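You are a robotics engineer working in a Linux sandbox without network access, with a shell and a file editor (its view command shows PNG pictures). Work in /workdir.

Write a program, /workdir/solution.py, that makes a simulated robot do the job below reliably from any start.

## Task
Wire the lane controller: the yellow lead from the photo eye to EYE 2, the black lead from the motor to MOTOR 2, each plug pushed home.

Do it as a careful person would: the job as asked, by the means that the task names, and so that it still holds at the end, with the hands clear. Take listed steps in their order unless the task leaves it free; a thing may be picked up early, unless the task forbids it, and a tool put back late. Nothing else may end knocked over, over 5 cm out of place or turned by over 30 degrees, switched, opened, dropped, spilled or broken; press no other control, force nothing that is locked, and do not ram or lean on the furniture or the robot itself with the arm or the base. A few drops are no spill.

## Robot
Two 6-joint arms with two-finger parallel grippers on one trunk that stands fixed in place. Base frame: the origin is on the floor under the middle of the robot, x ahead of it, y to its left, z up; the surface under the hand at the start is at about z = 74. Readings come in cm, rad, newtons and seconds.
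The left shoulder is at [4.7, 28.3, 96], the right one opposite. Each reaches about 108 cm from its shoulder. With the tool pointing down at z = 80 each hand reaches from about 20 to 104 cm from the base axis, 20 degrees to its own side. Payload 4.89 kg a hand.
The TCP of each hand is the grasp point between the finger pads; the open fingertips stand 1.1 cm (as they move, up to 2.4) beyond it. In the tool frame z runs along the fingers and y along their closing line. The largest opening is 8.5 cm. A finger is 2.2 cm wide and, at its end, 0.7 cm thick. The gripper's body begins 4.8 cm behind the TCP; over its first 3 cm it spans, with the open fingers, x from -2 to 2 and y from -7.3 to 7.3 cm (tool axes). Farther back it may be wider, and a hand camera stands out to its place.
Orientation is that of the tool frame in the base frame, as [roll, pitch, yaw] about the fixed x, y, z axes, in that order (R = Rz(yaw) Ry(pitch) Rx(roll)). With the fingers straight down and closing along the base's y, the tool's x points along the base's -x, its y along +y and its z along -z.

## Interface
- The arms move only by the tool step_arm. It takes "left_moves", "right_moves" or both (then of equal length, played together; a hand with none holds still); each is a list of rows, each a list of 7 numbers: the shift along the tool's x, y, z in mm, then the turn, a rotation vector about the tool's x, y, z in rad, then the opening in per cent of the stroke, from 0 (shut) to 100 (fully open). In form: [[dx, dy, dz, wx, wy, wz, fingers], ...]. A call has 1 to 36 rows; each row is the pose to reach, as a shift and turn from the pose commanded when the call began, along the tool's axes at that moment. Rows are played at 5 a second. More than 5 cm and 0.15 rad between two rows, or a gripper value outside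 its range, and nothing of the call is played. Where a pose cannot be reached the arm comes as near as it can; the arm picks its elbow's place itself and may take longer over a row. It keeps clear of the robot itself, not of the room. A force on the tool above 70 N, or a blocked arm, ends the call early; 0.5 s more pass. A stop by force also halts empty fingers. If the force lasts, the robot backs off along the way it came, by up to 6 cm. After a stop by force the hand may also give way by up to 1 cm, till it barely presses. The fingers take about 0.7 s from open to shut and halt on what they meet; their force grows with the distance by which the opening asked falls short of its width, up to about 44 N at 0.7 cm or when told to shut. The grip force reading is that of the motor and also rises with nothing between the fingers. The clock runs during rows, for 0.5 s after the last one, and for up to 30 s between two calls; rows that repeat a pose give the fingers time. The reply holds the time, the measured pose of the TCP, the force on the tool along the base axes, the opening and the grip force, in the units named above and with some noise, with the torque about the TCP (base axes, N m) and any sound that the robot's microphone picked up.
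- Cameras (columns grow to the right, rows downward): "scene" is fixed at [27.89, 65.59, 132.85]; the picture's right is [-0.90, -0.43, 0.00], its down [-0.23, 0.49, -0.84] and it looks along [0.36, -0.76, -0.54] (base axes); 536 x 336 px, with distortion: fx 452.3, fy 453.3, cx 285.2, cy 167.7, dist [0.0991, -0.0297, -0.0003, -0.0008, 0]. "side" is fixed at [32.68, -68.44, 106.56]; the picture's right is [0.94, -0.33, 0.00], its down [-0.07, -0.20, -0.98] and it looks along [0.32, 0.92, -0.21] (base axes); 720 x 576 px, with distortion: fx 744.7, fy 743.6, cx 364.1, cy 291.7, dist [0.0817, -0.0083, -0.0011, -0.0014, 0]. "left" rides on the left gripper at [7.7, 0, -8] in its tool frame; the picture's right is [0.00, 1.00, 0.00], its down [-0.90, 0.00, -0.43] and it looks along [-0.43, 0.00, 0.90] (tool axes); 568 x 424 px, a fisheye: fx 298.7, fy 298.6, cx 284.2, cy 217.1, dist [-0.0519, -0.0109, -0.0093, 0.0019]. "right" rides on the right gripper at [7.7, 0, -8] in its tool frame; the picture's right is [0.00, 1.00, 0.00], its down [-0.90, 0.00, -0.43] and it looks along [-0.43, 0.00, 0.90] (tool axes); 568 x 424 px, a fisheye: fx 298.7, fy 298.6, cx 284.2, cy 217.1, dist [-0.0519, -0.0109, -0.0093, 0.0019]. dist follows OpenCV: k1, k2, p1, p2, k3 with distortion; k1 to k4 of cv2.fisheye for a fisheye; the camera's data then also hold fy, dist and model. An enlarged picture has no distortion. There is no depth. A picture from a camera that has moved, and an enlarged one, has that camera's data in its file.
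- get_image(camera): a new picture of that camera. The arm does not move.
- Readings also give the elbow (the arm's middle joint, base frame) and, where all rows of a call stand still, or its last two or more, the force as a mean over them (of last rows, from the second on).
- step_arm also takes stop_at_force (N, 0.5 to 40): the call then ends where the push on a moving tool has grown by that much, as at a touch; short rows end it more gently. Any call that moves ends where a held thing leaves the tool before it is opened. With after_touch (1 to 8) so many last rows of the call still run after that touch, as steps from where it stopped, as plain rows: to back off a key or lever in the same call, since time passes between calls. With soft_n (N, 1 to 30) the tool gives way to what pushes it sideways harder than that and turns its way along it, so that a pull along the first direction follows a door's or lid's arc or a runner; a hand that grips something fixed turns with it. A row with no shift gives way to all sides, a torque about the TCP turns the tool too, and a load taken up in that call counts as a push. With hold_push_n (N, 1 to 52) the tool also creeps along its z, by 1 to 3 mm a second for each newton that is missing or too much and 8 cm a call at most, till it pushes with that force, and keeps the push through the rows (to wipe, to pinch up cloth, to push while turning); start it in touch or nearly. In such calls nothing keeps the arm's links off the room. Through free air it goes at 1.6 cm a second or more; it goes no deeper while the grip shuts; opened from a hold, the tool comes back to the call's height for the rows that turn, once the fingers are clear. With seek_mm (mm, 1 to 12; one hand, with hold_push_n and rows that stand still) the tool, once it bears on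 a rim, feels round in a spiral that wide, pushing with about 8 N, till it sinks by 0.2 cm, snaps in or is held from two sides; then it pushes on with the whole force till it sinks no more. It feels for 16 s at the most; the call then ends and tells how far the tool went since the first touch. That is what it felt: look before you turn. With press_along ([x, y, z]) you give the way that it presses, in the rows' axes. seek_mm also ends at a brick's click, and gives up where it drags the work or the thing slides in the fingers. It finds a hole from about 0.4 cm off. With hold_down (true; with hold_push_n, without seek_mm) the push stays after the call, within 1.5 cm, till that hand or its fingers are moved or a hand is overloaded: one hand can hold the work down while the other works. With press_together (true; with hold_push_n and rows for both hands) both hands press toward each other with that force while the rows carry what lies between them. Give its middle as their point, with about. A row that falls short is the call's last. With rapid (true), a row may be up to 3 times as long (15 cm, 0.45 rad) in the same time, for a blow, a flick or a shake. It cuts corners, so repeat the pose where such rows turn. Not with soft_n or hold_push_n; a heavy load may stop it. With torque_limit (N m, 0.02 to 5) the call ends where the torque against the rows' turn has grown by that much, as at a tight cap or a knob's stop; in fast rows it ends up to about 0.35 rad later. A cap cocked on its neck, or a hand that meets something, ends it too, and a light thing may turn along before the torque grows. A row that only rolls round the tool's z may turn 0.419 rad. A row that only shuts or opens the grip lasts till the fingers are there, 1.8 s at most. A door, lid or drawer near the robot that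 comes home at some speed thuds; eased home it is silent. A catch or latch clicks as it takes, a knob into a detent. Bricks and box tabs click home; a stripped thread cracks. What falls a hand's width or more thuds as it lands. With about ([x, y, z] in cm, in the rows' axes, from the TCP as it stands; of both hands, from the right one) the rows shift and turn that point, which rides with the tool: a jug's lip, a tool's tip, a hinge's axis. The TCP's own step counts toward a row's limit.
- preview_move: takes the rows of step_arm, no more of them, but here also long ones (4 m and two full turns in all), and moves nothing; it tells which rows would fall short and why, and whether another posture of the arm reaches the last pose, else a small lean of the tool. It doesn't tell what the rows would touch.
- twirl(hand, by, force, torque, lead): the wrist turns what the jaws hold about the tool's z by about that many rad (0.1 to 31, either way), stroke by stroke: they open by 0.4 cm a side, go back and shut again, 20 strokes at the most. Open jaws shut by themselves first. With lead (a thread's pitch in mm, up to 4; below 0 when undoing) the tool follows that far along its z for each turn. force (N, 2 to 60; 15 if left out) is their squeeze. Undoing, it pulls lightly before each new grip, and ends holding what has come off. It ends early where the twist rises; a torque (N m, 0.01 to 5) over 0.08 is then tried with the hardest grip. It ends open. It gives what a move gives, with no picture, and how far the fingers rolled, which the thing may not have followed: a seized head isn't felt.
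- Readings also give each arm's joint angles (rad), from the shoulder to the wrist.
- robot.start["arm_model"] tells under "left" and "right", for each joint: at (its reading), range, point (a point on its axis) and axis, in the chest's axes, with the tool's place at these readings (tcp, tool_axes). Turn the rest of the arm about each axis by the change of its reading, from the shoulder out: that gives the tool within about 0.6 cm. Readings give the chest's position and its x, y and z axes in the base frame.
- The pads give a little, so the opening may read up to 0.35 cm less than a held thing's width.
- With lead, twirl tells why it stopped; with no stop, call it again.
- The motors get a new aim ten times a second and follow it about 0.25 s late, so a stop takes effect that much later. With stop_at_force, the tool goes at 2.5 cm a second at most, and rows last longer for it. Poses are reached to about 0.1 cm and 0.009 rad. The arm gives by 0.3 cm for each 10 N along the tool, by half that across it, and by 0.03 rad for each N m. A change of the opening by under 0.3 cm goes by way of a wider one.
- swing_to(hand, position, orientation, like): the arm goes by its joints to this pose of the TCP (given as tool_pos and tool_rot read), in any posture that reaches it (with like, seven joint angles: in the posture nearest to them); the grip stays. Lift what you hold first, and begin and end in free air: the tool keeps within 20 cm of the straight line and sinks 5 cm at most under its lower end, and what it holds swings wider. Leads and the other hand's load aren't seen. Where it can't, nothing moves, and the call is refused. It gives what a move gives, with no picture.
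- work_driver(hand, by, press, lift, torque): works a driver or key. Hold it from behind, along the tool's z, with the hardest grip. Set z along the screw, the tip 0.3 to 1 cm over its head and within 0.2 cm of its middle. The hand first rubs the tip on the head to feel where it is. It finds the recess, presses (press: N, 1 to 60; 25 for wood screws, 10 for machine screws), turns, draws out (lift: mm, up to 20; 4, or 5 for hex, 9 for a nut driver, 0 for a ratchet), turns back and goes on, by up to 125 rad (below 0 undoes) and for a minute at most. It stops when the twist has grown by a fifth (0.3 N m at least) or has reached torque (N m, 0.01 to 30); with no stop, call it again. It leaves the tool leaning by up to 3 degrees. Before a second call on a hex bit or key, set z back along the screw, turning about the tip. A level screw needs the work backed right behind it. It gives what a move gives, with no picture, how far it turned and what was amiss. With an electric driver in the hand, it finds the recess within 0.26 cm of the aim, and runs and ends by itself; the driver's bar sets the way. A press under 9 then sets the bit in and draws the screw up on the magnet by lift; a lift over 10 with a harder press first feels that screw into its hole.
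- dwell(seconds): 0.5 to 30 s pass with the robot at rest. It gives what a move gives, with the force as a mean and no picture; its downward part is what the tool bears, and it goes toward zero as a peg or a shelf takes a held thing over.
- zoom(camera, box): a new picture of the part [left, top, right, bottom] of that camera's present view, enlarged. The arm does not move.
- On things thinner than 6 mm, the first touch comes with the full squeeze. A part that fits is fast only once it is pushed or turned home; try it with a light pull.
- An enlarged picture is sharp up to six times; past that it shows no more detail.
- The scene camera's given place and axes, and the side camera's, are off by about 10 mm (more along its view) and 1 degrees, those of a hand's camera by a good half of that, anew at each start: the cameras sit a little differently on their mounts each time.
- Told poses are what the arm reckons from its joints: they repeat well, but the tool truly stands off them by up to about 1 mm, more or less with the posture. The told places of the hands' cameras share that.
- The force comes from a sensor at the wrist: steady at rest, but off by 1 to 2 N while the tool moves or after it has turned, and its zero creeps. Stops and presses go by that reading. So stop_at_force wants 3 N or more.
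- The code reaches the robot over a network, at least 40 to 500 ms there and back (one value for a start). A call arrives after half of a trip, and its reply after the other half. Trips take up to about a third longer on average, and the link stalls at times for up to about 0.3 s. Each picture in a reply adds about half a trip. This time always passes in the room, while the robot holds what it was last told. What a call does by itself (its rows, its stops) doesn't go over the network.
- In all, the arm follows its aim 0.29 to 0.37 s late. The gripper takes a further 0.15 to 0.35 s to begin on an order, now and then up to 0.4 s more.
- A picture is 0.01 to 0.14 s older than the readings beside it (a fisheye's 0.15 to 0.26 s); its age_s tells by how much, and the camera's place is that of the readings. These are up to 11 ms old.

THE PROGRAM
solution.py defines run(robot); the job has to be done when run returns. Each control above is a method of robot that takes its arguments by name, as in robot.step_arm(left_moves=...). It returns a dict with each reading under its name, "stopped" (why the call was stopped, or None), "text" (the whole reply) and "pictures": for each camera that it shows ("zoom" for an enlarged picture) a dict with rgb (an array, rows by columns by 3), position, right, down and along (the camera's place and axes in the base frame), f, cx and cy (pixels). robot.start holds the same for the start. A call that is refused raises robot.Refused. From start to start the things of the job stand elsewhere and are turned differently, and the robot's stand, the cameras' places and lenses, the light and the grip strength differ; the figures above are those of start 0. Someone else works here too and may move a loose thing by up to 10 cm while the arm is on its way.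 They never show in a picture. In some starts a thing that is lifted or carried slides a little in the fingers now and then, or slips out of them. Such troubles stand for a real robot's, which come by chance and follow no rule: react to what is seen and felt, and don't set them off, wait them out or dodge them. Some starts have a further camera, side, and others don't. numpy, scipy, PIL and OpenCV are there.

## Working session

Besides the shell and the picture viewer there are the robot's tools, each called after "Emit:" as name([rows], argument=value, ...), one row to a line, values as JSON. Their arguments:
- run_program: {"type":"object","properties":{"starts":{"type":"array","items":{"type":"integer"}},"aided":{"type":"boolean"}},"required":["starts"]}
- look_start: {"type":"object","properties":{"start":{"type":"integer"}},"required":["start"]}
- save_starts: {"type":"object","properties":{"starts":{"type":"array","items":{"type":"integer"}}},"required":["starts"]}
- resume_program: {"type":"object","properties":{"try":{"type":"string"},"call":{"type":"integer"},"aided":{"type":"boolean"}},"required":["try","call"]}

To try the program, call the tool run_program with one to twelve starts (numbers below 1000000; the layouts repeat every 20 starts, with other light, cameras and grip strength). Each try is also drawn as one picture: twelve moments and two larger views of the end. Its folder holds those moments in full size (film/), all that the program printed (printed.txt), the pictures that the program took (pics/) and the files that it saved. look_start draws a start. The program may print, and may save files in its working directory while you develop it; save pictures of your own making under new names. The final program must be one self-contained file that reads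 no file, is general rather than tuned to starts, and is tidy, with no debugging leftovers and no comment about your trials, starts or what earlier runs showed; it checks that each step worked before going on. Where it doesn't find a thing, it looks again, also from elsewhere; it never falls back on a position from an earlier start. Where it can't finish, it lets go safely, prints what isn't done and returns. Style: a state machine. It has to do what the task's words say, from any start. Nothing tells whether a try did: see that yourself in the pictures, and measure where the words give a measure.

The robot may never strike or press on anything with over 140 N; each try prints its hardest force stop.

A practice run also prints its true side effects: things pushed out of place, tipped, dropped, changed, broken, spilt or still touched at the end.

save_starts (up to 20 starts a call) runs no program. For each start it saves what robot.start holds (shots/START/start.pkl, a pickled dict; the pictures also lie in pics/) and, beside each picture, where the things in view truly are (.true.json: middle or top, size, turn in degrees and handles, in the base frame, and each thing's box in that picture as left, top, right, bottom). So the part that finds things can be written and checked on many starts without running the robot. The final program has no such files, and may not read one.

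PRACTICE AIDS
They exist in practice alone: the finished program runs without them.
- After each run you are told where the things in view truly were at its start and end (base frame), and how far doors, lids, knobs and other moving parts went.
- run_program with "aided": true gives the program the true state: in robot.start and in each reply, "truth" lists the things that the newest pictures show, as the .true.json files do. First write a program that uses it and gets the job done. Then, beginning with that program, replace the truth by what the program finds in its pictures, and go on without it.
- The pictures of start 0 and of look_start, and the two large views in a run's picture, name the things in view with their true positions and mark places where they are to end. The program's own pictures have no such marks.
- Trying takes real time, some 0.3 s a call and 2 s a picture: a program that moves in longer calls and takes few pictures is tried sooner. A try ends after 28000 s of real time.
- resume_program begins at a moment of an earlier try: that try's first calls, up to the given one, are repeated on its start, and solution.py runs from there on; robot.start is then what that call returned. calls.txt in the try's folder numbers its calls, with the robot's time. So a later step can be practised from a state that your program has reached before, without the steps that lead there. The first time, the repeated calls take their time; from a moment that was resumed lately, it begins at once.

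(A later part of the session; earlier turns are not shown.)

Emit:
run_program(starts=[9100,9101,9102,9103,9104,9105,9106,9107,9108,9109])

```text
start 9100: the program ran to its end; ended at 213 s after 139 calls; force stops 0; side effects: none; picture: runs/034_start9100/film.png
truly, at the start (base frame, cm): yellow lead middle [50.9, 19.0, 74.3]; yellow plug middle [63.5, 21.1, 74.8], turned -119.0 degrees; yellow plug middle [55.6, 7.1, 74.8], turned -119.0 degrees; black lead middle [57.8, -9.1, 74.3]; black plug middle [67.7, -18.1, 74.8], turned -90.0 degrees; black plug middle [67.7, -0.1, 74.8], turned -90.0 degrees
truly, at the end (base frame, cm): yellow lead middle [63.4, 18.7, 76.5]; yellow plug middle [72.5, 29.0, 78.0], turned -90.0 degrees; yellow plug middle [72.5, 8.5, 78.0], turned -90.0 degrees; black lead middle [62.5, -11.9, 76.1]; black plug middle [72.4, -20.0, 78.0], turned -90.0 degrees; black plug middle [72.4, -3.8, 78.0], turned -90.0 degrees
socket of the photo eye at [73.9  28.87 78.09], heading -0.1 deg
socket of EYE 2 at [73.93  8.37 78.09], heading -0.1 deg
yellow plug for the photo eye at [63.38 20.99 74.85], heading -30 deg
pushed with 25 N to -0.10 cm from home, and it snapped in
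the plug in the photo eye stands -0.05 cm from home
yellow plug for EYE 2 at [55.96  7.28 74.87], heading -58 deg
pushed with 23 N to -0.07 cm from home, and it snapped in
the plug in EYE 2 stands -0.00 cm from home
socket of the motor at [ 74.03 -20.18  77.93], heading -0.2 deg
socket of MOTOR 2 at [74.01 -3.98 77.97], heading -0.1 deg
black plug for the motor at [ 67.86 -18.23  74.7 ], heading -0 deg
pushed with 26 N to -0.05 cm from home, and it snapped in
the plug in the motor stands -0.01 cm from home
black plug for MOTOR 2 at [67.94 -0.46 74.79], heading 6 deg
pushed with 24 N to -0.07 cm from home, and it snapped in
the plug in MOTOR 2 stands -0.05 cm from home
the plug in the motor stands -0.03 cm from home
the plug in the photo eye stands -0.06 cm from home
the plug in EYE 2 stands -0.03 cm from home
yellow plug in the photo eye: home
yellow plug in EYE 2: home
black plug in the motor: home
black plug in MOTOR 2: home

start 9101: the program ran to its end; ended at 225 s after 156 calls; force stops 0; side effects: none; picture: runs/034_start9101/film.png
truly, at the start (base frame, cm): yellow lead middle [56.3, 14.0, 74.3]; yellow plug middle [63.9, 24.3, 74.8], turned -75.0 degrees; yellow plug middle [68.0, 8.8, 74.8], turned -75.0 degrees; black lead middle [55.5, -10.3, 74.3]; black plug middle [68.5, -13.3, 74.8], turned -61.0 degrees; black plug middle [59.9, 2.4, 74.8], turned -61.0 degrees
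truly, at the end (base frame, cm): yellow lead middle [63.3, 18.7, 76.6]; yellow plug middle [72.5, 29.0, 78.0], turned -90.0 degrees; yellow plug middle [72.5, 8.5, 78.0], turned -90.0 degrees; black lead middle [62.5, -11.9, 76.0]; black plug middle [72.4, -20.0, 78.0], turned -90.0 degrees; black plug middle [72.4, -3.8, 78.0], turned -90.0 degrees
socket of the photo eye at [73.95 28.73 77.79], heading -0.3 deg
socket of EYE 2 at [73.88  8.25 77.76], heading -0.5 deg
yellow plug for the photo eye at [63.93 23.97 74.58], heading 14 deg
pushed with 24 N to 0.14 cm from home, and it snapped in
the plug in the photo eye stands 0.16 cm from home
pushed with 25 N to 0.15 cm from home
the plug in the photo eye stands 0.15 cm from home
yellow plug for EYE 2 at [68.04  9.05 74.57], heading -17 deg
pushed with 27 N to 0.11 cm from home, and it snapped in
the plug in EYE 2 stands 0.09 cm from home
pushed with 23 N to 0.08 cm from home
the plug in EYE 2 stands 0.07 cm from home
socket of the motor at [ 74.12 -20.11  77.92], heading -0.0 deg
socket of MOTOR 2 at [74.07 -3.93 77.93], heading -0.0 deg
black plug for the motor at [ 68.79 -13.4   74.69], heading 29 deg
pushed with 22 N to 0.00 cm from home, and it snapped in
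the plug in the motor stands -0.00 cm from home
black plug for MOTOR 2 at [60.22  2.27 74.72], heading 37 deg
pushed with 25 N to -0.04 cm from home, and it snapped in
the plug in MOTOR 2 stands -0.03 cm from home
the plug in the motor stands 0.01 cm from home
the plug in the photo eye stands 0.13 cm from home
the plug in EYE 2 stands 0.05 cm from home
yellow plug in the photo eye: home
yellow plug in EYE 2: home
black plug in the motor: home
black plug in MOTOR 2: home

start 9102: the program ran to its end; ended at 268 s after 155 calls; force stops 0; side effects: none; picture: runs/034_start9102/film.png
truly, at the start (base frame, cm): yellow lead middle [62.4, 13.3, 74.3]; yellow plug middle [74.1, 18.3, 74.8], turned -106.0 degrees; yellow plug middle [69.8, 2.9, 74.8], turned -106.0 degrees; black lead middle [72.3, -13.9, 74.3]; black plug middle [85.1, -18.1, 74.8], turned -66.0 degrees; black plug middle [77.8, -1.6, 74.8], turned -66.0 degrees
truly, at the end (base frame, cm): yellow lead middle [73.4, 13.7, 76.3]; yellow plug middle [82.5, 24.0, 78.0], turned -90.0 degrees; yellow plug middle [82.5, 3.5, 78.0], turned -90.0 degrees; black lead middle [72.5, -16.9, 75.9]; black plug middle [82.4, -25.0, 78.0], turned -90.0 degrees; black plug middle [82.4, -8.8, 78.0], turned -90.0 degrees
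socket of the photo eye at [84.04 24.1  78.05], heading -0.1 deg
socket of EYE 2 at [84.02  3.62 78.11], heading -0.0 deg
yellow plug for the photo eye at [74.14 18.37 74.82], heading -16 deg
pushed with 22 N to -0.14 cm from home, and it snapped in
the plug in the photo eye stands 0.02 cm from home
yellow plug for EYE 2 at [70.06  3.25 74.87], heading -40 deg
pushed with 22 N to -0.45 cm from home, and it snapped in
the plug in EYE 2 stands -0.01 cm from home
socket of the motor at [ 83.91 -24.85  77.98], heading -0.1 deg
socket of MOTOR 2 at [83.96 -8.65 77.96], heading -0.1 deg
black plug for the motor at [ 85.07 -17.89  74.76], heading 24 deg
drawing the black lead into the open
black plug for the motor at [ 73.06 -24.19  74.74], heading 21 deg
pushed with 22 N to -0.35 cm from home, and it snapped in
the plug in the motor stands -0.07 cm from home
black plug for MOTOR 2 at [73.85 -7.06 74.74], heading 10 deg
pushed with 23 N to -0.36 cm from home, and it snapped in
the plug in MOTOR 2 stands 0.01 cm from home
the plug in the motor stands -0.06 cm from home
the plug in the photo eye stands 0.00 cm from home
the plug in EYE 2 stands 0.02 cm from home
yellow plug in the photo eye: home
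yellow plug in EYE 2: home
black plug in the motor: home
black plug in MOTOR 2: home

start 9103: the program ran to its end; ended at 203 s after 139 calls; force stops 0; side effects: none; picture: runs/034_start9103/film.png
truly, at the start (base frame, cm): yellow lead middle [55.7, 14.9, 74.3]; yellow plug middle [65.6, 23.0, 74.8], turned -90.0 degrees; yellow plug middle [65.7, 7.0, 74.8], turned -90.0 degrees; black lead middle [63.4, -11.5, 74.3]; black plug middle [75.0, -18.1, 74.8], turned -77.0 degrees; black plug middle [71.0, -0.5, 74.8], turned -77.0 degrees
truly, at the end (base frame, cm): yellow lead middle [73.4, 23.7, 76.5]; yellow plug middle [82.5, 34.0, 78.0], turned -90.0 degrees; yellow plug middle [82.5, 13.5, 78.0], turned -90.0 degrees; black lead middle [72.5, -6.9, 76.0]; black plug middle [82.4, -15.0, 78.0], turned -90.0 degrees; black plug middle [82.4, 1.2, 78.0], turned -90.0 degrees
socket of the photo eye at [84.01 33.9  78.03], heading -0.0 deg
socket of EYE 2 at [83.93 13.42 78.06], heading -0.2 deg
yellow plug for the photo eye at [65.53 22.92 74.81], heading 1 deg
pushed with 26 N to 0.06 cm from home, and it snapped in
the plug in the photo eye stands 0.04 cm from home
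yellow plug for EYE 2 at [66.33  9.02 74.82], heading -71 deg
pushed with 25 N to -0.01 cm from home, and it snapped in
the plug in EYE 2 stands -0.00 cm from home
socket of the motor at [ 84.04 -15.08  77.92], heading 0.1 deg
socket of MOTOR 2 at [83.99  1.1  77.95], heading 0.1 deg
black plug for the motor at [ 75.19 -18.12  74.67], heading 13 deg
pushed with 26 N to -0.05 cm from home, and it snapped in
the plug in the motor stands -0.01 cm from home
black plug for MOTOR 2 at [71.18 -0.35 74.74], heading 4 deg
pushed with 26 N to -0.10 cm from home, and it snapped in
the plug in MOTOR 2 stands -0.03 cm from home
the plug in the motor stands -0.00 cm from home
the plug in the photo eye stands 0.00 cm from home
the plug in EYE 2 stands -0.02 cm from home
yellow plug in the photo eye: home
yellow plug in EYE 2: home
black plug in the motor: home
black plug in MOTOR 2: home

start 9104: the program ran to its end; ended at 225 s after 139 calls; force stops 0; side effects: none; picture: runs/034_start9104/film.png
truly, at the start (base frame, cm): yellow lead middle [52.3, 24.7, 74.3]; yellow plug middle [63.0, 31.6, 74.8], turned -96.0 degrees; yellow plug middle [61.3, 15.7, 74.8], turned -96.0 degrees; black lead middle [57.0, -5.1, 74.3]; black plug middle [70.2, -7.8, 74.8], turned -59.0 degrees; black plug middle [61.0, 7.7, 74.8], turned -59.0 degrees
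truly, at the end (base frame, cm): yellow lead middle [63.4, 23.7, 76.5]; yellow plug middle [72.5, 34.0, 78.0], turned -90.0 degrees; yellow plug middle [72.5, 13.5, 78.0], turned -90.0 degrees; black lead middle [62.5, -6.9, 76.1]; black plug middle [72.3, -15.0, 78.0], turned -90.0 degrees; black plug middle [72.4, 1.2, 78.0], turned -91.0 degrees
socket of the photo eye at [74.02 33.96 78.03], heading 0.1 deg
socket of EYE 2 at [73.99 13.51 78.06], heading 0.0 deg
yellow plug for the photo eye at [62.96 31.59 74.82], heading -6 deg
pushed with 25 N to -0.07 cm from home, and it snapped in
the plug in the photo eye stands -0.04 cm from home
yellow plug for EYE 2 at [61.48 15.86 74.85], heading -25 deg
pushed with 25 N to -0.12 cm from home, and it snapped in
the plug in EYE 2 stands -0.02 cm from home
socket of the motor at [ 74.12 -15.08  77.88], heading -0.1 deg
socket of MOTOR 2 at [74.07  1.09 77.95], heading -0.0 deg
black plug for the motor at [70.35 -7.77 74.64], heading 30 deg
pushed with 24 N to -0.01 cm from home, and it snapped in
the plug in the motor stands -0.06 cm from home
black plug for MOTOR 2 at [61.2   7.65 74.73], heading 35 deg
pushed with 27 N to -0.11 cm from home, and it snapped in
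the plug in MOTOR 2 stands -0.01 cm from home
the plug in the motor stands 0.02 cm from home
the plug in the photo eye stands 0.02 cm from home
the plug in EYE 2 stands -0.06 cm from home
yellow plug in the photo eye: home
yellow plug in EYE 2: home
black plug in the motor: home
black plug in MOTOR 2: home

start 9105: the program ran to its end; ended at 259 s after 138 calls; force stops 0; side effects: none; picture: runs/034_start9105/film.png
truly, at the start (base frame, cm): yellow lead middle [58.8, 9.3, 74.3]; yellow plug middle [68.0, 18.1, 74.8], turned -85.0 degrees; yellow plug middle [69.4, 2.2, 74.8], turned -85.0 degrees; black lead middle [62.6, -18.2, 74.3]; black plug middle [73.7, -25.7, 74.8], turned -82.0 degrees; black plug middle [71.2, -7.9, 74.8], turned -82.0 degrees
truly, at the end (base frame, cm): yellow lead middle [68.4, 8.7, 76.5]; yellow plug middle [77.5, 19.0, 78.0], turned -90.0 degrees; yellow plug middle [77.5, -1.5, 78.0], turned -90.0 degrees; black lead middle [67.5, -21.9, 76.0]; black plug middle [77.4, -30.0, 78.0], turned -90.0 degrees; black plug middle [77.4, -13.8, 78.0], turned -90.0 degrees
socket of the photo eye at [78.91 19.04 78.03], heading 0.1 deg
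socket of EYE 2 at [78.9  -1.44 78.06], heading -0.0 deg
yellow plug for the photo eye at [67.77 18.12 74.79], heading 5 deg
pushed with 27 N to -0.05 cm from home, and it snapped in
the plug in the photo eye stands -0.03 cm from home
yellow plug for EYE 2 at [69.31  2.35 74.8 ], heading -10 deg
pushed with 22 N to -0.14 cm from home, and it snapped in
the plug in EYE 2 stands -0.03 cm from home
socket of the motor at [ 78.88 -29.95  77.99], heading -0.0 deg
socket of MOTOR 2 at [ 78.86 -13.75  77.99], heading 0.0 deg
black plug for the motor at [ 73.72 -25.67  74.76], heading 8 deg
pushed with 24 N to -0.06 cm from home, and it snapped in
the plug in the motor stands -0.03 cm from home
black plug for MOTOR 2 at [71.24 -8.04 74.78], heading 17 deg
pushed with 26 N to -0.06 cm from home, and it snapped in
the plug in MOTOR 2 stands -0.03 cm from home
the plug in the motor stands -0.00 cm from home
the plug in the photo eye stands -0.03 cm from home
the plug in EYE 2 stands -0.06 cm from home
yellow plug in the photo eye: home
yellow plug in EYE 2: home
black plug in the motor: home
black plug in MOTOR 2: home

start 9106: the program ran to its end; ended at 222 s after 139 calls; force stops 0; side effects: none; picture: runs/034_start9106/film.png
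truly, at the start (base frame, cm): yellow lead middle [57.7, 15.5, 74.3]; yellow plug middle [68.4, 22.4, 74.8], turned -96.0 degrees; yellow plug middle [66.7, 6.5, 74.8], turned -96.0 degrees; black lead middle [52.2, -9.3, 74.3]; black plug middle [64.8, -13.7, 74.8], turned -67.0 degrees; black plug middle [57.9, 2.9, 74.8], turned -67.0 degrees
truly, at the end (base frame, cm): yellow lead middle [63.4, 18.7, 76.5]; yellow plug middle [72.5, 29.0, 78.0], turned -90.0 degrees; yellow plug middle [72.5, 8.5, 78.0], turned -90.0 degrees; black lead middle [62.5, -11.9, 76.0]; black plug middle [72.4, -20.0, 78.0], turned -90.0 degrees; black plug middle [72.4, -3.8, 78.0], turned -90.0 degrees
socket of the photo eye at [74.08 28.99 78.15], heading 0.0 deg
socket of EYE 2 at [74.05  8.5  78.18], heading -0.0 deg
yellow plug for the photo eye at [68.41 22.42 74.93], heading -6 deg
pushed with 24 N to -0.10 cm from home, and it snapped in
the plug in the photo eye stands -0.04 cm from home
yellow plug for EYE 2 at [66.84  7.   74.96], heading -27 deg
pushed with 24 N to -0.13 cm from home, and it snapped in
the plug in EYE 2 stands -0.06 cm from home
socket of the motor at [ 74.09 -19.94  77.89], heading 0.0 deg
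socket of MOTOR 2 at [74.04 -3.74 77.92], heading -0.0 deg
black plug for the motor at [ 65.03 -13.61  74.65], heading 23 deg
pushed with 26 N to -0.07 cm from home, and it snapped in
the plug in the motor stands -0.01 cm from home
black plug for MOTOR 2 at [58.31  2.79 74.71], heading 43 deg
pushed with 25 N to -0.12 cm from home, and it snapped in
the plug in MOTOR 2 stands -0.03 cm from home
the plug in the motor stands 0.03 cm from home
the plug in the photo eye stands -0.04 cm from home
the plug in EYE 2 stands -0.05 cm from home
yellow plug in the photo eye: home
yellow plug in EYE 2: home
black plug in the motor: home
black plug in MOTOR 2: home

start 9107: the program ran to its end; ended at 251 s after 139 calls; force stops 0; side effects: none; picture: runs/034_start9107/film.png
truly, at the start (base frame, cm): yellow lead middle [47.6, 0.0, 74.5]; yellow plug middle [57.3, 8.2, 74.8], turned -89.0 degrees; yellow plug middle [57.7, -7.9, 74.8], turned -89.0 degrees; black lead middle [52.2, -11.0, 74.3]; black plug middle [60.6, -21.4, 74.8], turned -99.0 degrees; black plug middle [63.4, -3.6, 74.8], turned -99.0 degrees
truly, at the end (base frame, cm): yellow lead middle [63.3, 8.7, 76.6]; yellow plug middle [72.5, 19.0, 78.0], turned -90.0 degrees; yellow plug middle [72.5, -1.5, 78.0], turned -90.0 degrees; black lead middle [62.5, -21.9, 76.1]; black plug middle [72.4, -30.0, 78.0], turned -90.0 degrees; black plug middle [72.4, -13.8, 78.0], turned -90.0 degrees
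socket of the photo eye at [74.17 19.07 78.11], heading -0.2 deg
socket of EYE 2 at [74.13 -1.4  78.12], heading -0.1 deg
yellow plug for the photo eye at [57.5   8.22 74.87], heading 1 deg
pushed with 24 N to -0.06 cm from home, and it snapped in
the plug in the photo eye stands -0.03 cm from home
yellow plug for EYE 2 at [58.   -5.68 74.88], heading -63 deg
pushed with 25 N to -0.11 cm from home, and it snapped in
the plug in EYE 2 stands -0.06 cm from home
socket of the motor at [ 74.09 -29.84  77.96], heading -0.1 deg
socket of MOTOR 2 at [ 74.13 -13.62  77.92], heading 0.0 deg
black plug for the motor at [ 60.88 -21.3   74.69], heading -9 deg
pushed with 26 N to -0.07 cm from home, and it snapped in
the plug in the motor stands -0.01 cm from home
black plug for MOTOR 2 at [63.75 -4.78 74.7 ], heading 39 deg
pushed with 26 N to -0.01 cm from home, and it snapped in
the plug in MOTOR 2 stands -0.01 cm from home
the plug in the motor stands -0.01 cm from home
the plug in the photo eye stands -0.02 cm from home
the plug in EYE 2 stands -0.07 cm from home
yellow plug in the photo eye: home
yellow plug in EYE 2: home
black plug in the motor: home
black plug in MOTOR 2: home

start 9108: the program ran to its end; ended at 250 s after 150 calls; force stops 0; side effects: none; picture: runs/034_start9108/film.png
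truly, at the start (base frame, cm): yellow lead middle [64.1, 15.7, 74.3]; yellow plug middle [76.6, 18.2, 74.8], turned -118.0 degrees; yellow plug middle [69.1, 4.0, 74.8], turned -118.0 degrees; black lead middle [58.5, -23.0, 74.3]; black plug middle [71.8, -24.1, 74.8], turned -52.0 degrees; black plug middle [60.8, -9.8, 74.8], turned -52.0 degrees
truly, at the end (base frame, cm): yellow lead middle [68.4, 13.7, 76.5]; yellow plug middle [77.5, 24.0, 78.0], turned -90.0 degrees; yellow plug middle [77.5, 3.5, 78.0], turned -90.0 degrees; black lead middle [67.5, -16.9, 76.0]; black plug middle [77.4, -25.0, 78.0], turned -90.0 degrees; black plug middle [77.4, -8.8, 78.0], turned -90.0 degrees
socket of the photo eye at [79.1  24.04 78.03], heading 0.1 deg
socket of EYE 2 at [79.11  3.53 78.02], heading -0.0 deg
yellow plug for the photo eye at [76.66 18.22 74.82], heading -28 deg
drawing the yellow lead into the open
yellow plug for the photo eye at [68.74 23.89 74.82], heading -7 deg
pushed with 22 N to -0.03 cm from home, and it snapped in
the plug in the photo eye stands -0.01 cm from home
yellow plug for EYE 2 at [69.16  4.15 74.76], heading -25 deg
pushed with 24 N to -0.03 cm from home, and it snapped in
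the plug in EYE 2 stands -0.04 cm from home
socket of the motor at [ 79.16 -24.99  77.89], heading -0.2 deg
socket of MOTOR 2 at [79.14 -8.75 77.91], heading -0.1 deg
black plug for the motor at [ 72.13 -23.98  74.67], heading 37 deg
pushed with 26 N to -0.01 cm from home, and it snapped in
the plug in the motor stands -0.07 cm from home
black plug for MOTOR 2 at [61.06 -9.23 74.68], heading 29 deg
pushed with 29 N to -0.07 cm from home, and it snapped in
the plug in MOTOR 2 stands -0.05 cm from home
the plug in the motor stands -0.00 cm from home
the plug in the photo eye stands -0.02 cm from home
the plug in EYE 2 stands -0.01 cm from home
yellow plug in the photo eye: home
yellow plug in EYE 2: home
black plug in the motor: home
black plug in MOTOR 2: home

start 9109: the program ran to its end; ended at 219 s after 148 calls; force stops 0; side effects: none; picture: runs/034_start9109/film.png
truly, at the start (base frame, cm): yellow lead middle [64.3, 7.5, 74.3]; yellow plug middle [70.4, 18.6, 74.8], turned -68.0 degrees; yellow plug middle [76.5, 3.8, 74.8], turned -68.0 degrees; black lead middle [62.5, -11.8, 74.3]; black plug middle [69.9, -23.0, 74.8], turned -105.0 degrees; black plug middle [74.4, -5.6, 74.8], turned -105.0 degrees
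truly, at the end (base frame, cm): yellow lead middle [73.4, 18.7, 76.3]; yellow plug middle [82.5, 29.0, 78.0], turned -90.0 degrees; yellow plug middle [82.5, 8.5, 78.0], turned -90.0 degrees; black lead middle [72.5, -11.9, 76.0]; black plug middle [82.4, -20.0, 78.0], turned -90.0 degrees; black plug middle [82.4, -3.8, 78.0], turned -90.0 degrees
socket of the photo eye at [84.   29.08 78.  ], heading -0.0 deg
socket of EYE 2 at [83.97  8.59 77.99], heading -0.0 deg
yellow plug for the photo eye at [70.35 18.72 74.75], heading 22 deg
pushed with 26 N to 0.01 cm from home, and it snapped in
the plug in the photo eye stands 0.06 cm from home
yellow plug for EYE 2 at [75.79  5.97 74.75], heading -36 deg
pushed with 25 N to 0.05 cm from home, and it snapped in
the plug in EYE 2 stands 0.08 cm from home
socket of the motor at [ 83.93 -19.95  77.91], heading -0.0 deg
socket of MOTOR 2 at [83.91 -3.77 77.91], heading -0.0 deg
black plug for the motor at [ 69.98 -22.93  74.67], heading -15 deg
pushed with 25 N to -0.04 cm from home, and it snapped in
the plug in the motor stands -0.02 cm from home
black plug for MOTOR 2 at [74.56 -5.52 74.68], heading -10 deg
pushed with 25 N to -0.06 cm from home, and it snapped in
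the plug in MOTOR 2 stands -0.02 cm from home
the plug in the motor stands 0.01 cm from home
the plug in the photo eye stands 0.05 cm from home
the plug in EYE 2 stands 0.09 cm from home
pushed with 23 N to 0.03 cm from home
the plug in EYE 2 stands 0.05 cm from home
yellow plug in the photo eye: home
yellow plug in EYE 2: home
black plug in the motor: home
black plug in MOTOR 2: home
```

Emit:
run_program(starts=[9110,9111,9112,9113,9114,9115,9116,9117,9118,9119])

```text
start 9110: the program ran to its end; ended at 211 s after 138 calls; force stops 0; side effects: none; picture: runs/035_start9110/film.png
truly, at the start (base frame, cm): yellow lead middle [49.8, 14.4, 74.3]; yellow plug middle [57.6, 24.5, 74.8], turned -77.0 degrees; yellow plug middle [61.3, 8.9, 74.8], turned -77.0 degrees; black lead middle [55.4, -11.5, 74.3]; black plug middle [67.1, -18.0, 74.8], turned -77.0 degrees; black plug middle [63.1, -0.5, 74.8], turned -77.0 degrees
truly, at the end (base frame, cm): yellow lead middle [63.4, 18.8, 76.4]; yellow plug middle [72.5, 29.0, 78.0], turned -90.0 degrees; yellow plug middle [72.5, 8.5, 78.0], turned -90.0 degrees; black lead middle [62.5, -11.9, 76.0]; black plug middle [72.4, -20.0, 78.0], turned -90.0 degrees; black plug middle [72.4, -3.8, 78.0], turned -90.0 degrees
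socket of the photo eye at [74.05 29.1  78.18], heading 0.4 deg
socket of EYE 2 at [74.09  8.55 78.16], heading 0.2 deg
yellow plug for the photo eye at [57.7  24.59 74.93], heading 14 deg
pushed with 24 N to -0.05 cm from home, and it snapped in
the plug in the photo eye stands -0.01 cm from home
yellow plug for EYE 2 at [61.91  9.62 74.89], heading -32 deg
pushed with 23 N to -0.04 cm from home, and it snapped in
the plug in EYE 2 stands 0.05 cm from home
socket of the motor at [ 73.95 -19.94  77.93], heading -0.2 deg
socket of MOTOR 2 at [73.94 -3.71 77.9 ], heading -0.1 deg
black plug for the motor at [ 67.16 -17.96  74.69], heading 13 deg
pushed with 24 N to -0.10 cm from home, and it snapped in
the plug in the motor stands 0.03 cm from home
black plug for MOTOR 2 at [63.16 -0.42 74.69], heading 16 deg
pushed with 22 N to 0.04 cm from home, and it snapped in
the plug in MOTOR 2 stands -0.00 cm from home
the plug in the motor stands 0.03 cm from home
the plug in the photo eye stands 0.02 cm from home
the plug in EYE 2 stands 0.01 cm from home
yellow plug in the photo eye: home
yellow plug in EYE 2: home
black plug in the motor: home
black plug in MOTOR 2: home

start 9111: the program ran to its end; ended at 250 s after 149 calls; force stops 0; side effects: none; picture: runs/035_start9111/film.png
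truly, at the start (base frame, cm): yellow lead middle [58.7, 9.2, 74.4]; yellow plug middle [62.4, 21.4, 74.8], turned -55.0 degrees; yellow plug middle [71.3, 8.3, 74.9], turned -55.0 degrees; black lead middle [61.1, -3.6, 74.4]; black plug middle [68.5, -14.7, 74.8], turned -105.0 degrees; black plug middle [73.0, 2.6, 74.8], turned -104.0 degrees
truly, at the end (base frame, cm): yellow lead middle [68.4, 13.6, 76.4]; yellow plug middle [77.5, 24.0, 78.0], turned -90.0 degrees; yellow plug middle [77.5, 3.5, 78.0], turned -90.0 degrees; black lead middle [67.5, -16.9, 76.0]; black plug middle [77.4, -25.0, 78.0], turned -90.0 degrees; black plug middle [77.4, -8.8, 78.0], turned -90.0 degrees
socket of the photo eye at [78.92 23.81 77.99], heading 0.0 deg
socket of EYE 2 at [78.89  3.32 77.99], heading -0.1 deg
yellow plug for the photo eye at [62.32 21.19 74.76], heading 34 deg
pushed with 27 N to 0.02 cm from home, and it snapped in
the plug in the photo eye stands 0.03 cm from home
yellow plug for EYE 2 at [73.06  7.41 74.77], heading 10 deg
pushed with 24 N to 0.00 cm from home, and it snapped in
the plug in EYE 2 stands 0.03 cm from home
socket of the motor at [ 79.   -25.17  77.91], heading -0.1 deg
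socket of MOTOR 2 at [78.95 -8.96 77.94], heading -0.1 deg
black plug for the motor at [ 68.5  -14.67  74.68], heading -27 deg
pushed with 25 N to -0.05 cm from home, and it snapped in
the plug in the motor stands -0.05 cm from home
black plug for MOTOR 2 at [69.86  6.72 74.73], heading 68 deg
drawing the black lead into the open
black plug for MOTOR 2 at [ 68.81 -10.09  74.71], heading 17 deg
pushed with 24 N to -0.09 cm from home, and it snapped in
the plug in MOTOR 2 stands -0.06 cm from home
the plug in the motor stands -0.01 cm from home
the plug in the photo eye stands 0.03 cm from home
the plug in EYE 2 stands 0.03 cm from home
yellow plug in the photo eye: home
yellow plug in EYE 2: home
black plug in the motor: home
black plug in MOTOR 2: home

start 9112: the program ran to its end; ended at 233 s after 138 calls; force stops 0; side effects: none; picture: runs/035_start9112/film.png
truly, at the start (base frame, cm): yellow lead middle [55.5, 19.1, 74.3]; yellow plug middle [68.2, 20.4, 74.8], turned -123.0 degrees; yellow plug middle [59.5, 7.0, 74.8], turned -123.0 degrees; black lead middle [56.6, -16.3, 74.3]; black plug middle [64.2, -27.3, 74.8], turned -103.0 degrees; black plug middle [68.3, -9.8, 74.8], turned -103.0 degrees
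truly, at the end (base frame, cm): yellow lead middle [68.4, 13.7, 76.5]; yellow plug middle [77.5, 24.0, 78.0], turned -90.0 degrees; yellow plug middle [77.5, 3.5, 78.0], turned -90.0 degrees; black lead middle [67.5, -16.9, 76.0]; black plug middle [77.4, -25.0, 78.0], turned -90.0 degrees; black plug middle [77.4, -8.8, 78.0], turned -90.0 degrees
socket of the photo eye at [78.91 24.02 77.9 ], heading -0.0 deg
socket of EYE 2 at [78.85  3.55 77.93], heading -0.1 deg
yellow plug for the photo eye at [68.09 20.51 74.67], heading -33 deg
pushed with 25 N to 0.05 cm from home, and it snapped in
the plug in the photo eye stands 0.03 cm from home
yellow plug for EYE 2 at [59.62  7.04 74.68], heading -49 deg
pushed with 27 N to 0.00 cm from home, and it snapped in
the plug in EYE 2 stands 0.01 cm from home
socket of the motor at [ 78.92 -25.06  77.81], heading -0.0 deg
socket of MOTOR 2 at [78.87 -8.88 77.83], heading -0.0 deg
black plug for the motor at [ 64.21 -27.38  74.57], heading -13 deg
pushed with 23 N to -0.06 cm from home, and it snapped in
the plug in the motor stands -0.02 cm from home
black plug for MOTOR 2 at [68.42 -9.83 74.61], heading -3 deg
pushed with 26 N to -0.09 cm from home, and it snapped in
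the plug in MOTOR 2 stands -0.06 cm from home
the plug in the motor stands 0.00 cm from home
the plug in the photo eye stands 0.02 cm from home
the plug in EYE 2 stands -0.03 cm from home
yellow plug in the photo eye: home
yellow plug in EYE 2: home
black plug in the motor: home
black plug in MOTOR 2: home

start 9113: the program ran to its end; ended at 287 s after 150 calls; force stops 0; side effects: none; picture: runs/035_start9113/film.png
truly, at the start (base frame, cm): yellow lead middle [71.0, 13.2, 74.3]; yellow plug middle [82.7, 18.3, 74.8], turned -105.0 degrees; yellow plug middle [78.5, 2.9, 74.8], turned -105.0 degrees; black lead middle [63.7, -9.2, 74.3]; black plug middle [76.5, -13.2, 74.8], turned -65.0 degrees; black plug middle [69.0, 3.1, 74.8], turned -65.0 degrees
truly, at the end (base frame, cm): yellow lead middle [73.4, 13.8, 76.5]; yellow plug middle [82.5, 24.0, 78.0], turned -90.0 degrees; yellow plug middle [82.5, 3.5, 78.0], turned -90.0 degrees; black lead middle [72.5, -16.9, 76.0]; black plug middle [82.4, -25.0, 78.0], turned -90.0 degrees; black plug middle [82.4, -8.8, 78.0], turned -90.0 degrees
socket of the photo eye at [84.15 24.03 78.07], heading 0.0 deg
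socket of EYE 2 at [84.09  3.57 78.13], heading -0.0 deg
yellow plug for the photo eye at [82.78 18.35 74.85], heading -15 deg
drawing the yellow lead into the open
yellow plug for the photo eye at [73.62 23.6  74.84], heading -7 deg
pushed with 26 N to -0.02 cm from home, and it snapped in
the plug in the photo eye stands -0.01 cm from home
yellow plug for EYE 2 at [76.14  6.01 74.89], heading -14 deg
pushed with 25 N to -0.11 cm from home, and it snapped in
the plug in EYE 2 stands -0.06 cm from home
socket of the motor at [ 84.01 -24.89  77.92], heading -0.3 deg
socket of MOTOR 2 at [84.04 -8.66 77.9 ], heading -0.1 deg
black plug for the motor at [ 76.71 -13.07  74.68], heading 25 deg
pushed with 24 N to -0.08 cm from home, and it snapped in
the plug in the motor stands 0.01 cm from home
black plug for MOTOR 2 at [69.45  2.19 74.66], heading 58 deg
pushed with 24 N to -0.01 cm from home, and it snapped in
the plug in MOTOR 2 stands -0.01 cm from home
the plug in the motor stands 0.02 cm from home
the plug in the photo eye stands -0.02 cm from home
the plug in EYE 2 stands -0.08 cm from home
yellow plug in the photo eye: home
yellow plug in EYE 2: home
black plug in the motor: home
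black plug in MOTOR 2: home

start 9114: the program ran to its end; ended at 267 s after 139 calls; force stops 0; side effects: none; picture: runs/035_start9114/film.png
truly, at the start (base frame, cm): yellow lead middle [52.6, 10.2, 74.3]; yellow plug middle [57.9, 21.8, 74.8], turned -63.0 degrees; yellow plug middle [65.1, 7.5, 74.8], turned -63.0 degrees; black lead middle [57.2, -10.0, 74.3]; black plug middle [64.8, -21.0, 74.8], turned -103.0 degrees; black plug middle [68.9, -3.5, 74.8], turned -103.0 degrees
truly, at the end (base frame, cm): yellow lead middle [63.4, 23.7, 76.4]; yellow plug middle [72.5, 34.0, 78.0], turned -90.0 degrees; yellow plug middle [72.6, 13.5, 78.0], turned -90.0 degrees; black lead middle [62.5, -6.9, 76.0]; black plug middle [72.4, -15.0, 78.0], turned -90.0 degrees; black plug middle [72.4, 1.2, 78.0], turned -90.0 degrees
socket of the photo eye at [74.12 33.91 78.18], heading 0.0 deg
socket of EYE 2 at [74.14 13.41 78.19], heading 0.0 deg
yellow plug for the photo eye at [57.98 21.66 74.97], heading 27 deg
pushed with 27 N to -0.02 cm from home, and it snapped in
the plug in the photo eye stands -0.03 cm from home
yellow plug for EYE 2 at [64.4  10.08 74.97], heading -42 deg
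pushed with 23 N to -0.00 cm from home, and it snapped in
the plug in EYE 2 stands 0.02 cm from home
socket of the motor at [ 74.19 -14.95  77.98], heading -0.1 deg
socket of MOTOR 2 at [74.14  1.26 78.  ], heading -0.1 deg
black plug for the motor at [ 65.15 -21.02  74.73], heading -14 deg
pushed with 25 N to -0.10 cm from home, and it snapped in
the plug in the motor stands -0.04 cm from home
black plug for MOTOR 2 at [69.21 -3.34 74.78], heading -23 deg
pushed with 26 N to -0.08 cm from home, and it snapped in
the plug in MOTOR 2 stands -0.07 cm from home
the plug in the motor stands -0.02 cm from home
the plug in the photo eye stands -0.01 cm from home
the plug in EYE 2 stands 0.02 cm from home
yellow plug in the photo eye: home
yellow plug in EYE 2: home
black plug in the motor: home
black plug in MOTOR 2: home

start 9115: the program ran to its end; ended at 231 s after 138 calls; force stops 0; side effects: none; picture: runs/035_start9115/film.png
truly, at the start (base frame, cm): yellow lead middle [54.7, 16.9, 74.3]; yellow plug middle [67.0, 20.4, 74.8], turned -113.0 degrees; yellow plug middle [60.7, 5.7, 74.8], turned -113.0 degrees; black lead middle [52.0, -9.6, 74.3]; black plug middle [62.9, -17.2, 74.8], turned -83.0 degrees; black plug middle [60.7, 0.6, 74.8], turned -83.0 degrees
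truly, at the end (base frame, cm): yellow lead middle [68.4, 13.7, 76.5]; yellow plug middle [77.5, 24.0, 78.0], turned -90.0 degrees; yellow plug middle [77.5, 3.5, 78.0], turned -90.0 degrees; black lead middle [67.5, -16.9, 76.0]; black plug middle [77.4, -25.0, 78.0], turned -90.0 degrees; black plug middle [77.4, -8.8, 78.0], turned -90.0 degrees
socket of the photo eye at [78.9  24.04 77.97], heading -0.0 deg
socket of EYE 2 at [78.87  3.57 77.99], heading -0.1 deg
yellow plug for the photo eye at [66.8  20.47 74.74], heading -23 deg
pushed with 27 N to -0.05 cm from home, and it snapped in
the plug in the photo eye stands 0.00 cm from home
yellow plug for EYE 2 at [60.89  5.82 74.74], heading -47 deg
pushed with 27 N to -0.13 cm from home, and it snapped in
the plug in EYE 2 stands -0.03 cm from home
socket of the motor at [ 78.9  -25.06  77.95], heading -0.3 deg
socket of MOTOR 2 at [78.92 -8.84 77.93], heading -0.1 deg
black plug for the motor at [ 62.95 -17.27  74.74], heading 7 deg
pushed with 26 N to -0.08 cm from home, and it snapped in
the plug in the motor stands -0.07 cm from home
black plug for MOTOR 2 at [61.31 -0.26 74.71], heading 58 deg
pushed with 23 N to -0.06 cm from home, and it snapped in
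the plug in MOTOR 2 stands -0.02 cm from home
the plug in the motor stands -0.05 cm from home
the plug in the photo eye stands -0.00 cm from home
the plug in EYE 2 stands -0.04 cm from home
yellow plug in the photo eye: home
yellow plug in EYE 2: home
black plug in the motor: home
black plug in MOTOR 2: home

start 9116: the program ran to its end; ended at 224 s after 148 calls; force stops 0; side effects: none; picture: runs/035_start9116/film.png
truly, at the start (base frame, cm): yellow lead middle [59.8, 16.6, 74.3]; yellow plug middle [70.7, 23.2, 74.8], turned -97.0 degrees; yellow plug middle [68.7, 7.4, 74.8], turned -97.0 degrees; black lead middle [52.1, -10.2, 74.3]; black plug middle [61.6, -19.6, 74.8], turned -92.0 degrees; black plug middle [62.3, -1.6, 74.8], turned -92.0 degrees
truly, at the end (base frame, cm): yellow lead middle [68.3, 13.7, 76.6]; yellow plug middle [77.5, 24.0, 78.0], turned -90.0 degrees; yellow plug middle [77.5, 3.5, 78.1], turned -90.0 degrees; black lead middle [67.5, -16.9, 76.0]; black plug middle [77.4, -25.0, 78.0], turned -90.0 degrees; black plug middle [77.4, -8.8, 78.0], turned -90.0 degrees
socket of the photo eye at [79.18 24.   78.08], heading -0.2 deg
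socket of EYE 2 at [79.09  3.51 78.13], heading -0.1 deg
yellow plug for the photo eye at [70.87 23.2  74.85], heading -7 deg
pushed with 23 N to 0.01 cm from home, and it snapped in
the plug in the photo eye stands 0.03 cm from home
yellow plug for EYE 2 at [68.88  7.37 74.88], heading -14 deg
pushed with 26 N to -0.29 cm from home
the plug in EYE 2 stands 0.14 cm from home
pushed with 25 N to -0.05 cm from home, and it snapped in
the plug in EYE 2 stands -0.02 cm from home
socket of the motor at [ 79.01 -24.9   77.82], heading -0.1 deg
socket of MOTOR 2 at [78.96 -8.7  77.83], heading -0.1 deg
black plug for the motor at [ 61.75 -19.53  74.59], heading -2 deg
pushed with 26 N to 0.03 cm from home, and it snapped in
the plug in the motor stands 0.01 cm from home
black plug for MOTOR 2 at [62.99 -2.12 74.61], heading 45 deg
pushed with 25 N to -0.05 cm from home, and it snapped in
the plug in MOTOR 2 stands -0.06 cm from home
the plug in the motor stands 0.02 cm from home
the plug in the photo eye stands 0.04 cm from home
the plug in EYE 2 stands -0.03 cm from home
yellow plug in the photo eye: home
yellow plug in EYE 2: home
black plug in the motor: home
black plug in MOTOR 2: home

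start 9117: the program ran to its end; ended at 269 s after 139 calls; force stops 0; side effects: none; picture: runs/035_start9117/film.png
truly, at the start (base frame, cm): yellow lead middle [49.2, 17.6, 74.3]; yellow plug middle [61.4, 21.4, 74.8], turned -112.0 degrees; yellow plug middle [55.5, 6.5, 74.8], turned -112.0 degrees; black lead middle [54.0, -4.9, 74.3]; black plug middle [61.6, -15.9, 74.8], turned -103.0 degrees; black plug middle [65.7, 1.6, 74.8], turned -103.0 degrees
truly, at the end (base frame, cm): yellow lead middle [63.4, 18.7, 76.5]; yellow plug middle [72.5, 29.0, 78.0], turned -90.0 degrees; yellow plug middle [72.5, 8.5, 78.0], turned -90.0 degrees; black lead middle [62.5, -12.0, 76.0]; black plug middle [72.4, -20.0, 78.0], turned -90.0 degrees; black plug middle [72.4, -3.8, 78.0], turned -90.0 degrees
socket of the photo eye at [73.92 28.93 78.05], heading -0.1 deg
socket of EYE 2 at [73.88  8.46 78.07], heading -0.0 deg
yellow plug for the photo eye at [61.19 21.32 74.8 ], heading -22 deg
pushed with 26 N to -0.07 cm from home, and it snapped in
the plug in the photo eye stands -0.02 cm from home
yellow plug for EYE 2 at [55.88  6.88 74.82], heading -61 deg
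pushed with 24 N to -0.07 cm from home, and it snapped in
the plug in EYE 2 stands -0.01 cm from home
socket of the motor at [ 73.92 -20.16  77.82], heading -0.1 deg
socket of MOTOR 2 at [73.96 -3.95 77.82], heading -0.1 deg
black plug for the motor at [ 61.6  -16.13  74.6 ], heading -13 deg
pushed with 27 N to -0.06 cm from home, and it snapped in
the plug in the motor stands -0.03 cm from home
black plug for MOTOR 2 at [65.87  0.8  74.59], heading 18 deg
pushed with 25 N to -0.05 cm from home, and it snapped in
the plug in MOTOR 2 stands -0.04 cm from home
the plug in the motor stands -0.01 cm from home
the plug in the photo eye stands 0.01 cm from home
the plug in EYE 2 stands -0.01 cm from home
yellow plug in the photo eye: home
yellow plug in EYE 2: home
black plug in the motor: home
black plug in MOTOR 2: home

start 9118: the program ran to its end; ended at 206 s after 139 calls; force stops 0; side effects: none; picture: runs/035_start9118/film.png
truly, at the start (base frame, cm): yellow lead middle [63.8, 27.7, 74.3]; yellow plug middle [76.4, 29.9, 74.8], turned -119.0 degrees; yellow plug middle [68.6, 15.9, 74.8], turned -119.0 degrees; black lead middle [61.3, -11.6, 74.3]; black plug middle [73.8, -16.4, 74.8], turned -69.0 degrees; black plug middle [67.3, 0.4, 74.8], turned -69.0 degrees
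truly, at the end (base frame, cm): yellow lead middle [68.4, 23.8, 76.4]; yellow plug middle [77.6, 34.0, 78.0], turned -90.0 degrees; yellow plug middle [77.5, 13.5, 78.0], turned -90.0 degrees; black lead middle [67.5, -6.9, 76.0]; black plug middle [77.4, -15.0, 78.0], turned -90.0 degrees; black plug middle [77.4, 1.2, 78.0], turned -90.0 degrees
socket of the photo eye at [79.07 34.11 78.18], heading 0.4 deg
socket of EYE 2 at [79.1  13.55 78.23], heading 0.3 deg
yellow plug for the photo eye at [76.41 30.04 75.  ], heading -29 deg
pushed with 25 N to -0.10 cm from home, and it snapped in
the plug in the photo eye stands -0.09 cm from home
yellow plug for EYE 2 at [68.51 15.94 75.02], heading -19 deg
pushed with 25 N to -0.06 cm from home, and it snapped in
the plug in EYE 2 stands -0.03 cm from home
socket of the motor at [ 79.01 -14.97  77.92], heading -0.2 deg
socket of MOTOR 2 at [79.02  1.23 77.91], heading -0.2 deg
black plug for the motor at [ 73.85 -16.41  74.68], heading 21 deg
pushed with 27 N to -0.11 cm from home, and it snapped in
the plug in the motor stands 0.04 cm from home
black plug for MOTOR 2 at [67.38  0.68 74.69], heading 3 deg
pushed with 23 N to -0.10 cm from home, and it snapped in
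the plug in MOTOR 2 stands -0.09 cm from home
the plug in the motor stands -0.06 cm from home
the plug in the photo eye stands -0.08 cm from home
the plug in EYE 2 stands -0.03 cm from home
yellow plug in the photo eye: home
yellow plug in EYE 2: home
black plug in the motor: home
black plug in MOTOR 2: home

start 9119: the program ran to its end; ended at 205 s after 139 calls; force stops 0; side effects: none; picture: runs/035_start9119/film.png
truly, at the start (base frame, cm): yellow lead middle [48.1, 11.5, 74.3]; yellow plug middle [60.8, 13.1, 74.8], turned -122.0 degrees; yellow plug middle [52.3, -0.5, 74.8], turned -122.0 degrees; black lead middle [54.7, -19.2, 74.3]; black plug middle [61.4, -30.8, 74.8], turned -108.0 degrees; black plug middle [67.0, -13.7, 74.8], turned -108.0 degrees
truly, at the end (base frame, cm): yellow lead middle [63.4, 8.7, 76.5]; yellow plug middle [72.5, 19.0, 78.0], turned -90.0 degrees; yellow plug middle [72.5, -1.5, 78.0], turned -90.0 degrees; black lead middle [62.5, -21.9, 76.1]; black plug middle [72.4, -30.0, 78.0], turned -90.0 degrees; black plug middle [72.4, -13.8, 78.1], turned -90.0 degrees
socket of the photo eye at [74.09 19.09 78.03], heading 0.2 deg
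socket of EYE 2 at [74.1  -1.42 77.99], heading 0.1 deg
yellow plug for the photo eye at [60.82 13.19 74.8 ], heading -32 deg
pushed with 24 N to 0.04 cm from home, and it snapped in
the plug in the photo eye stands 0.07 cm from home
yellow plug for EYE 2 at [52.86 -0.3  74.76], heading -64 deg
pushed with 24 N to 0.06 cm from home, and it snapped in
the plug in EYE 2 stands 0.06 cm from home
socket of the motor at [ 74.14 -29.81  77.87], heading 0.2 deg
socket of MOTOR 2 at [ 74.06 -13.63  77.92], heading 0.1 deg
black plug for the motor at [ 61.7  -30.64  74.63], heading -18 deg
pushed with 26 N to -0.07 cm from home, and it snapped in
the plug in the motor stands -0.01 cm from home
black plug for MOTOR 2 at [ 67.23 -13.63  74.7 ], heading -9 deg
pushed with 26 N to -0.12 cm from home, and it snapped in
the plug in MOTOR 2 stands -0.06 cm from home
the plug in the motor stands 0.00 cm from home
the plug in the photo eye stands 0.07 cm from home
the plug in EYE 2 stands 0.04 cm from home
yellow plug in the photo eye: home
yellow plug in EYE 2: home
black plug in the motor: home
black plug in MOTOR 2: home
```

View /workdir/runs/035_start9116/film.png

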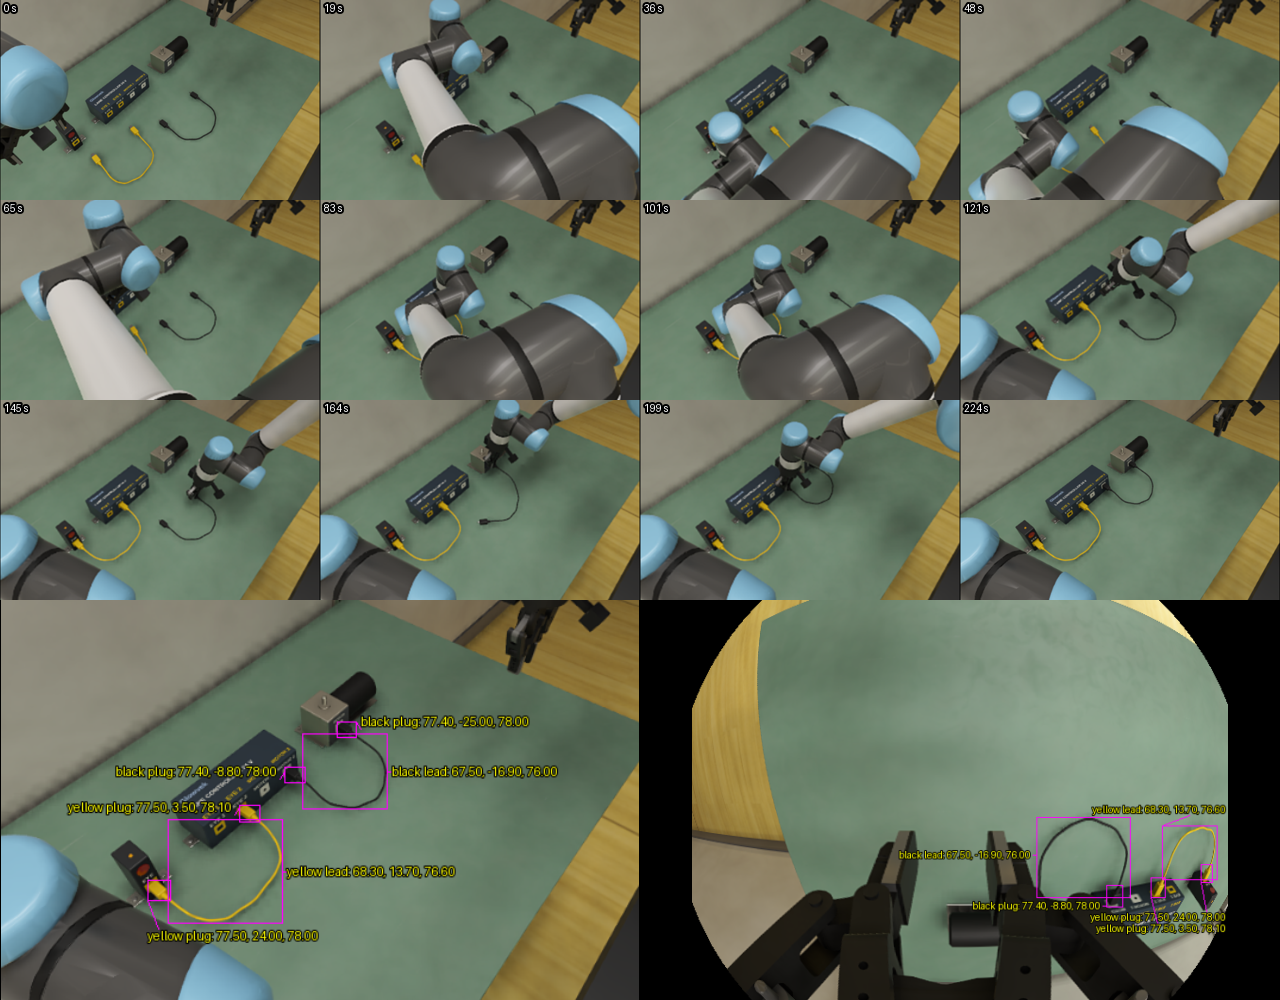

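```bash
cd /workdir && md5sum main.py solution.py && grep -l "left the fingers\|slid in\|gave up\|NOT DONE" runs/03[45]_*/printed.txt; grep -c "snap" runs/035_start9116/printed.txt; tail -3 solution.py
```

```text
1cc6390fcfb06118a98fdcf1c1886075  main.py
1cc6390fcfb06118a98fdcf1c1886075  solution.py
4

def run(robot):
    Wiring(robot).run()
```

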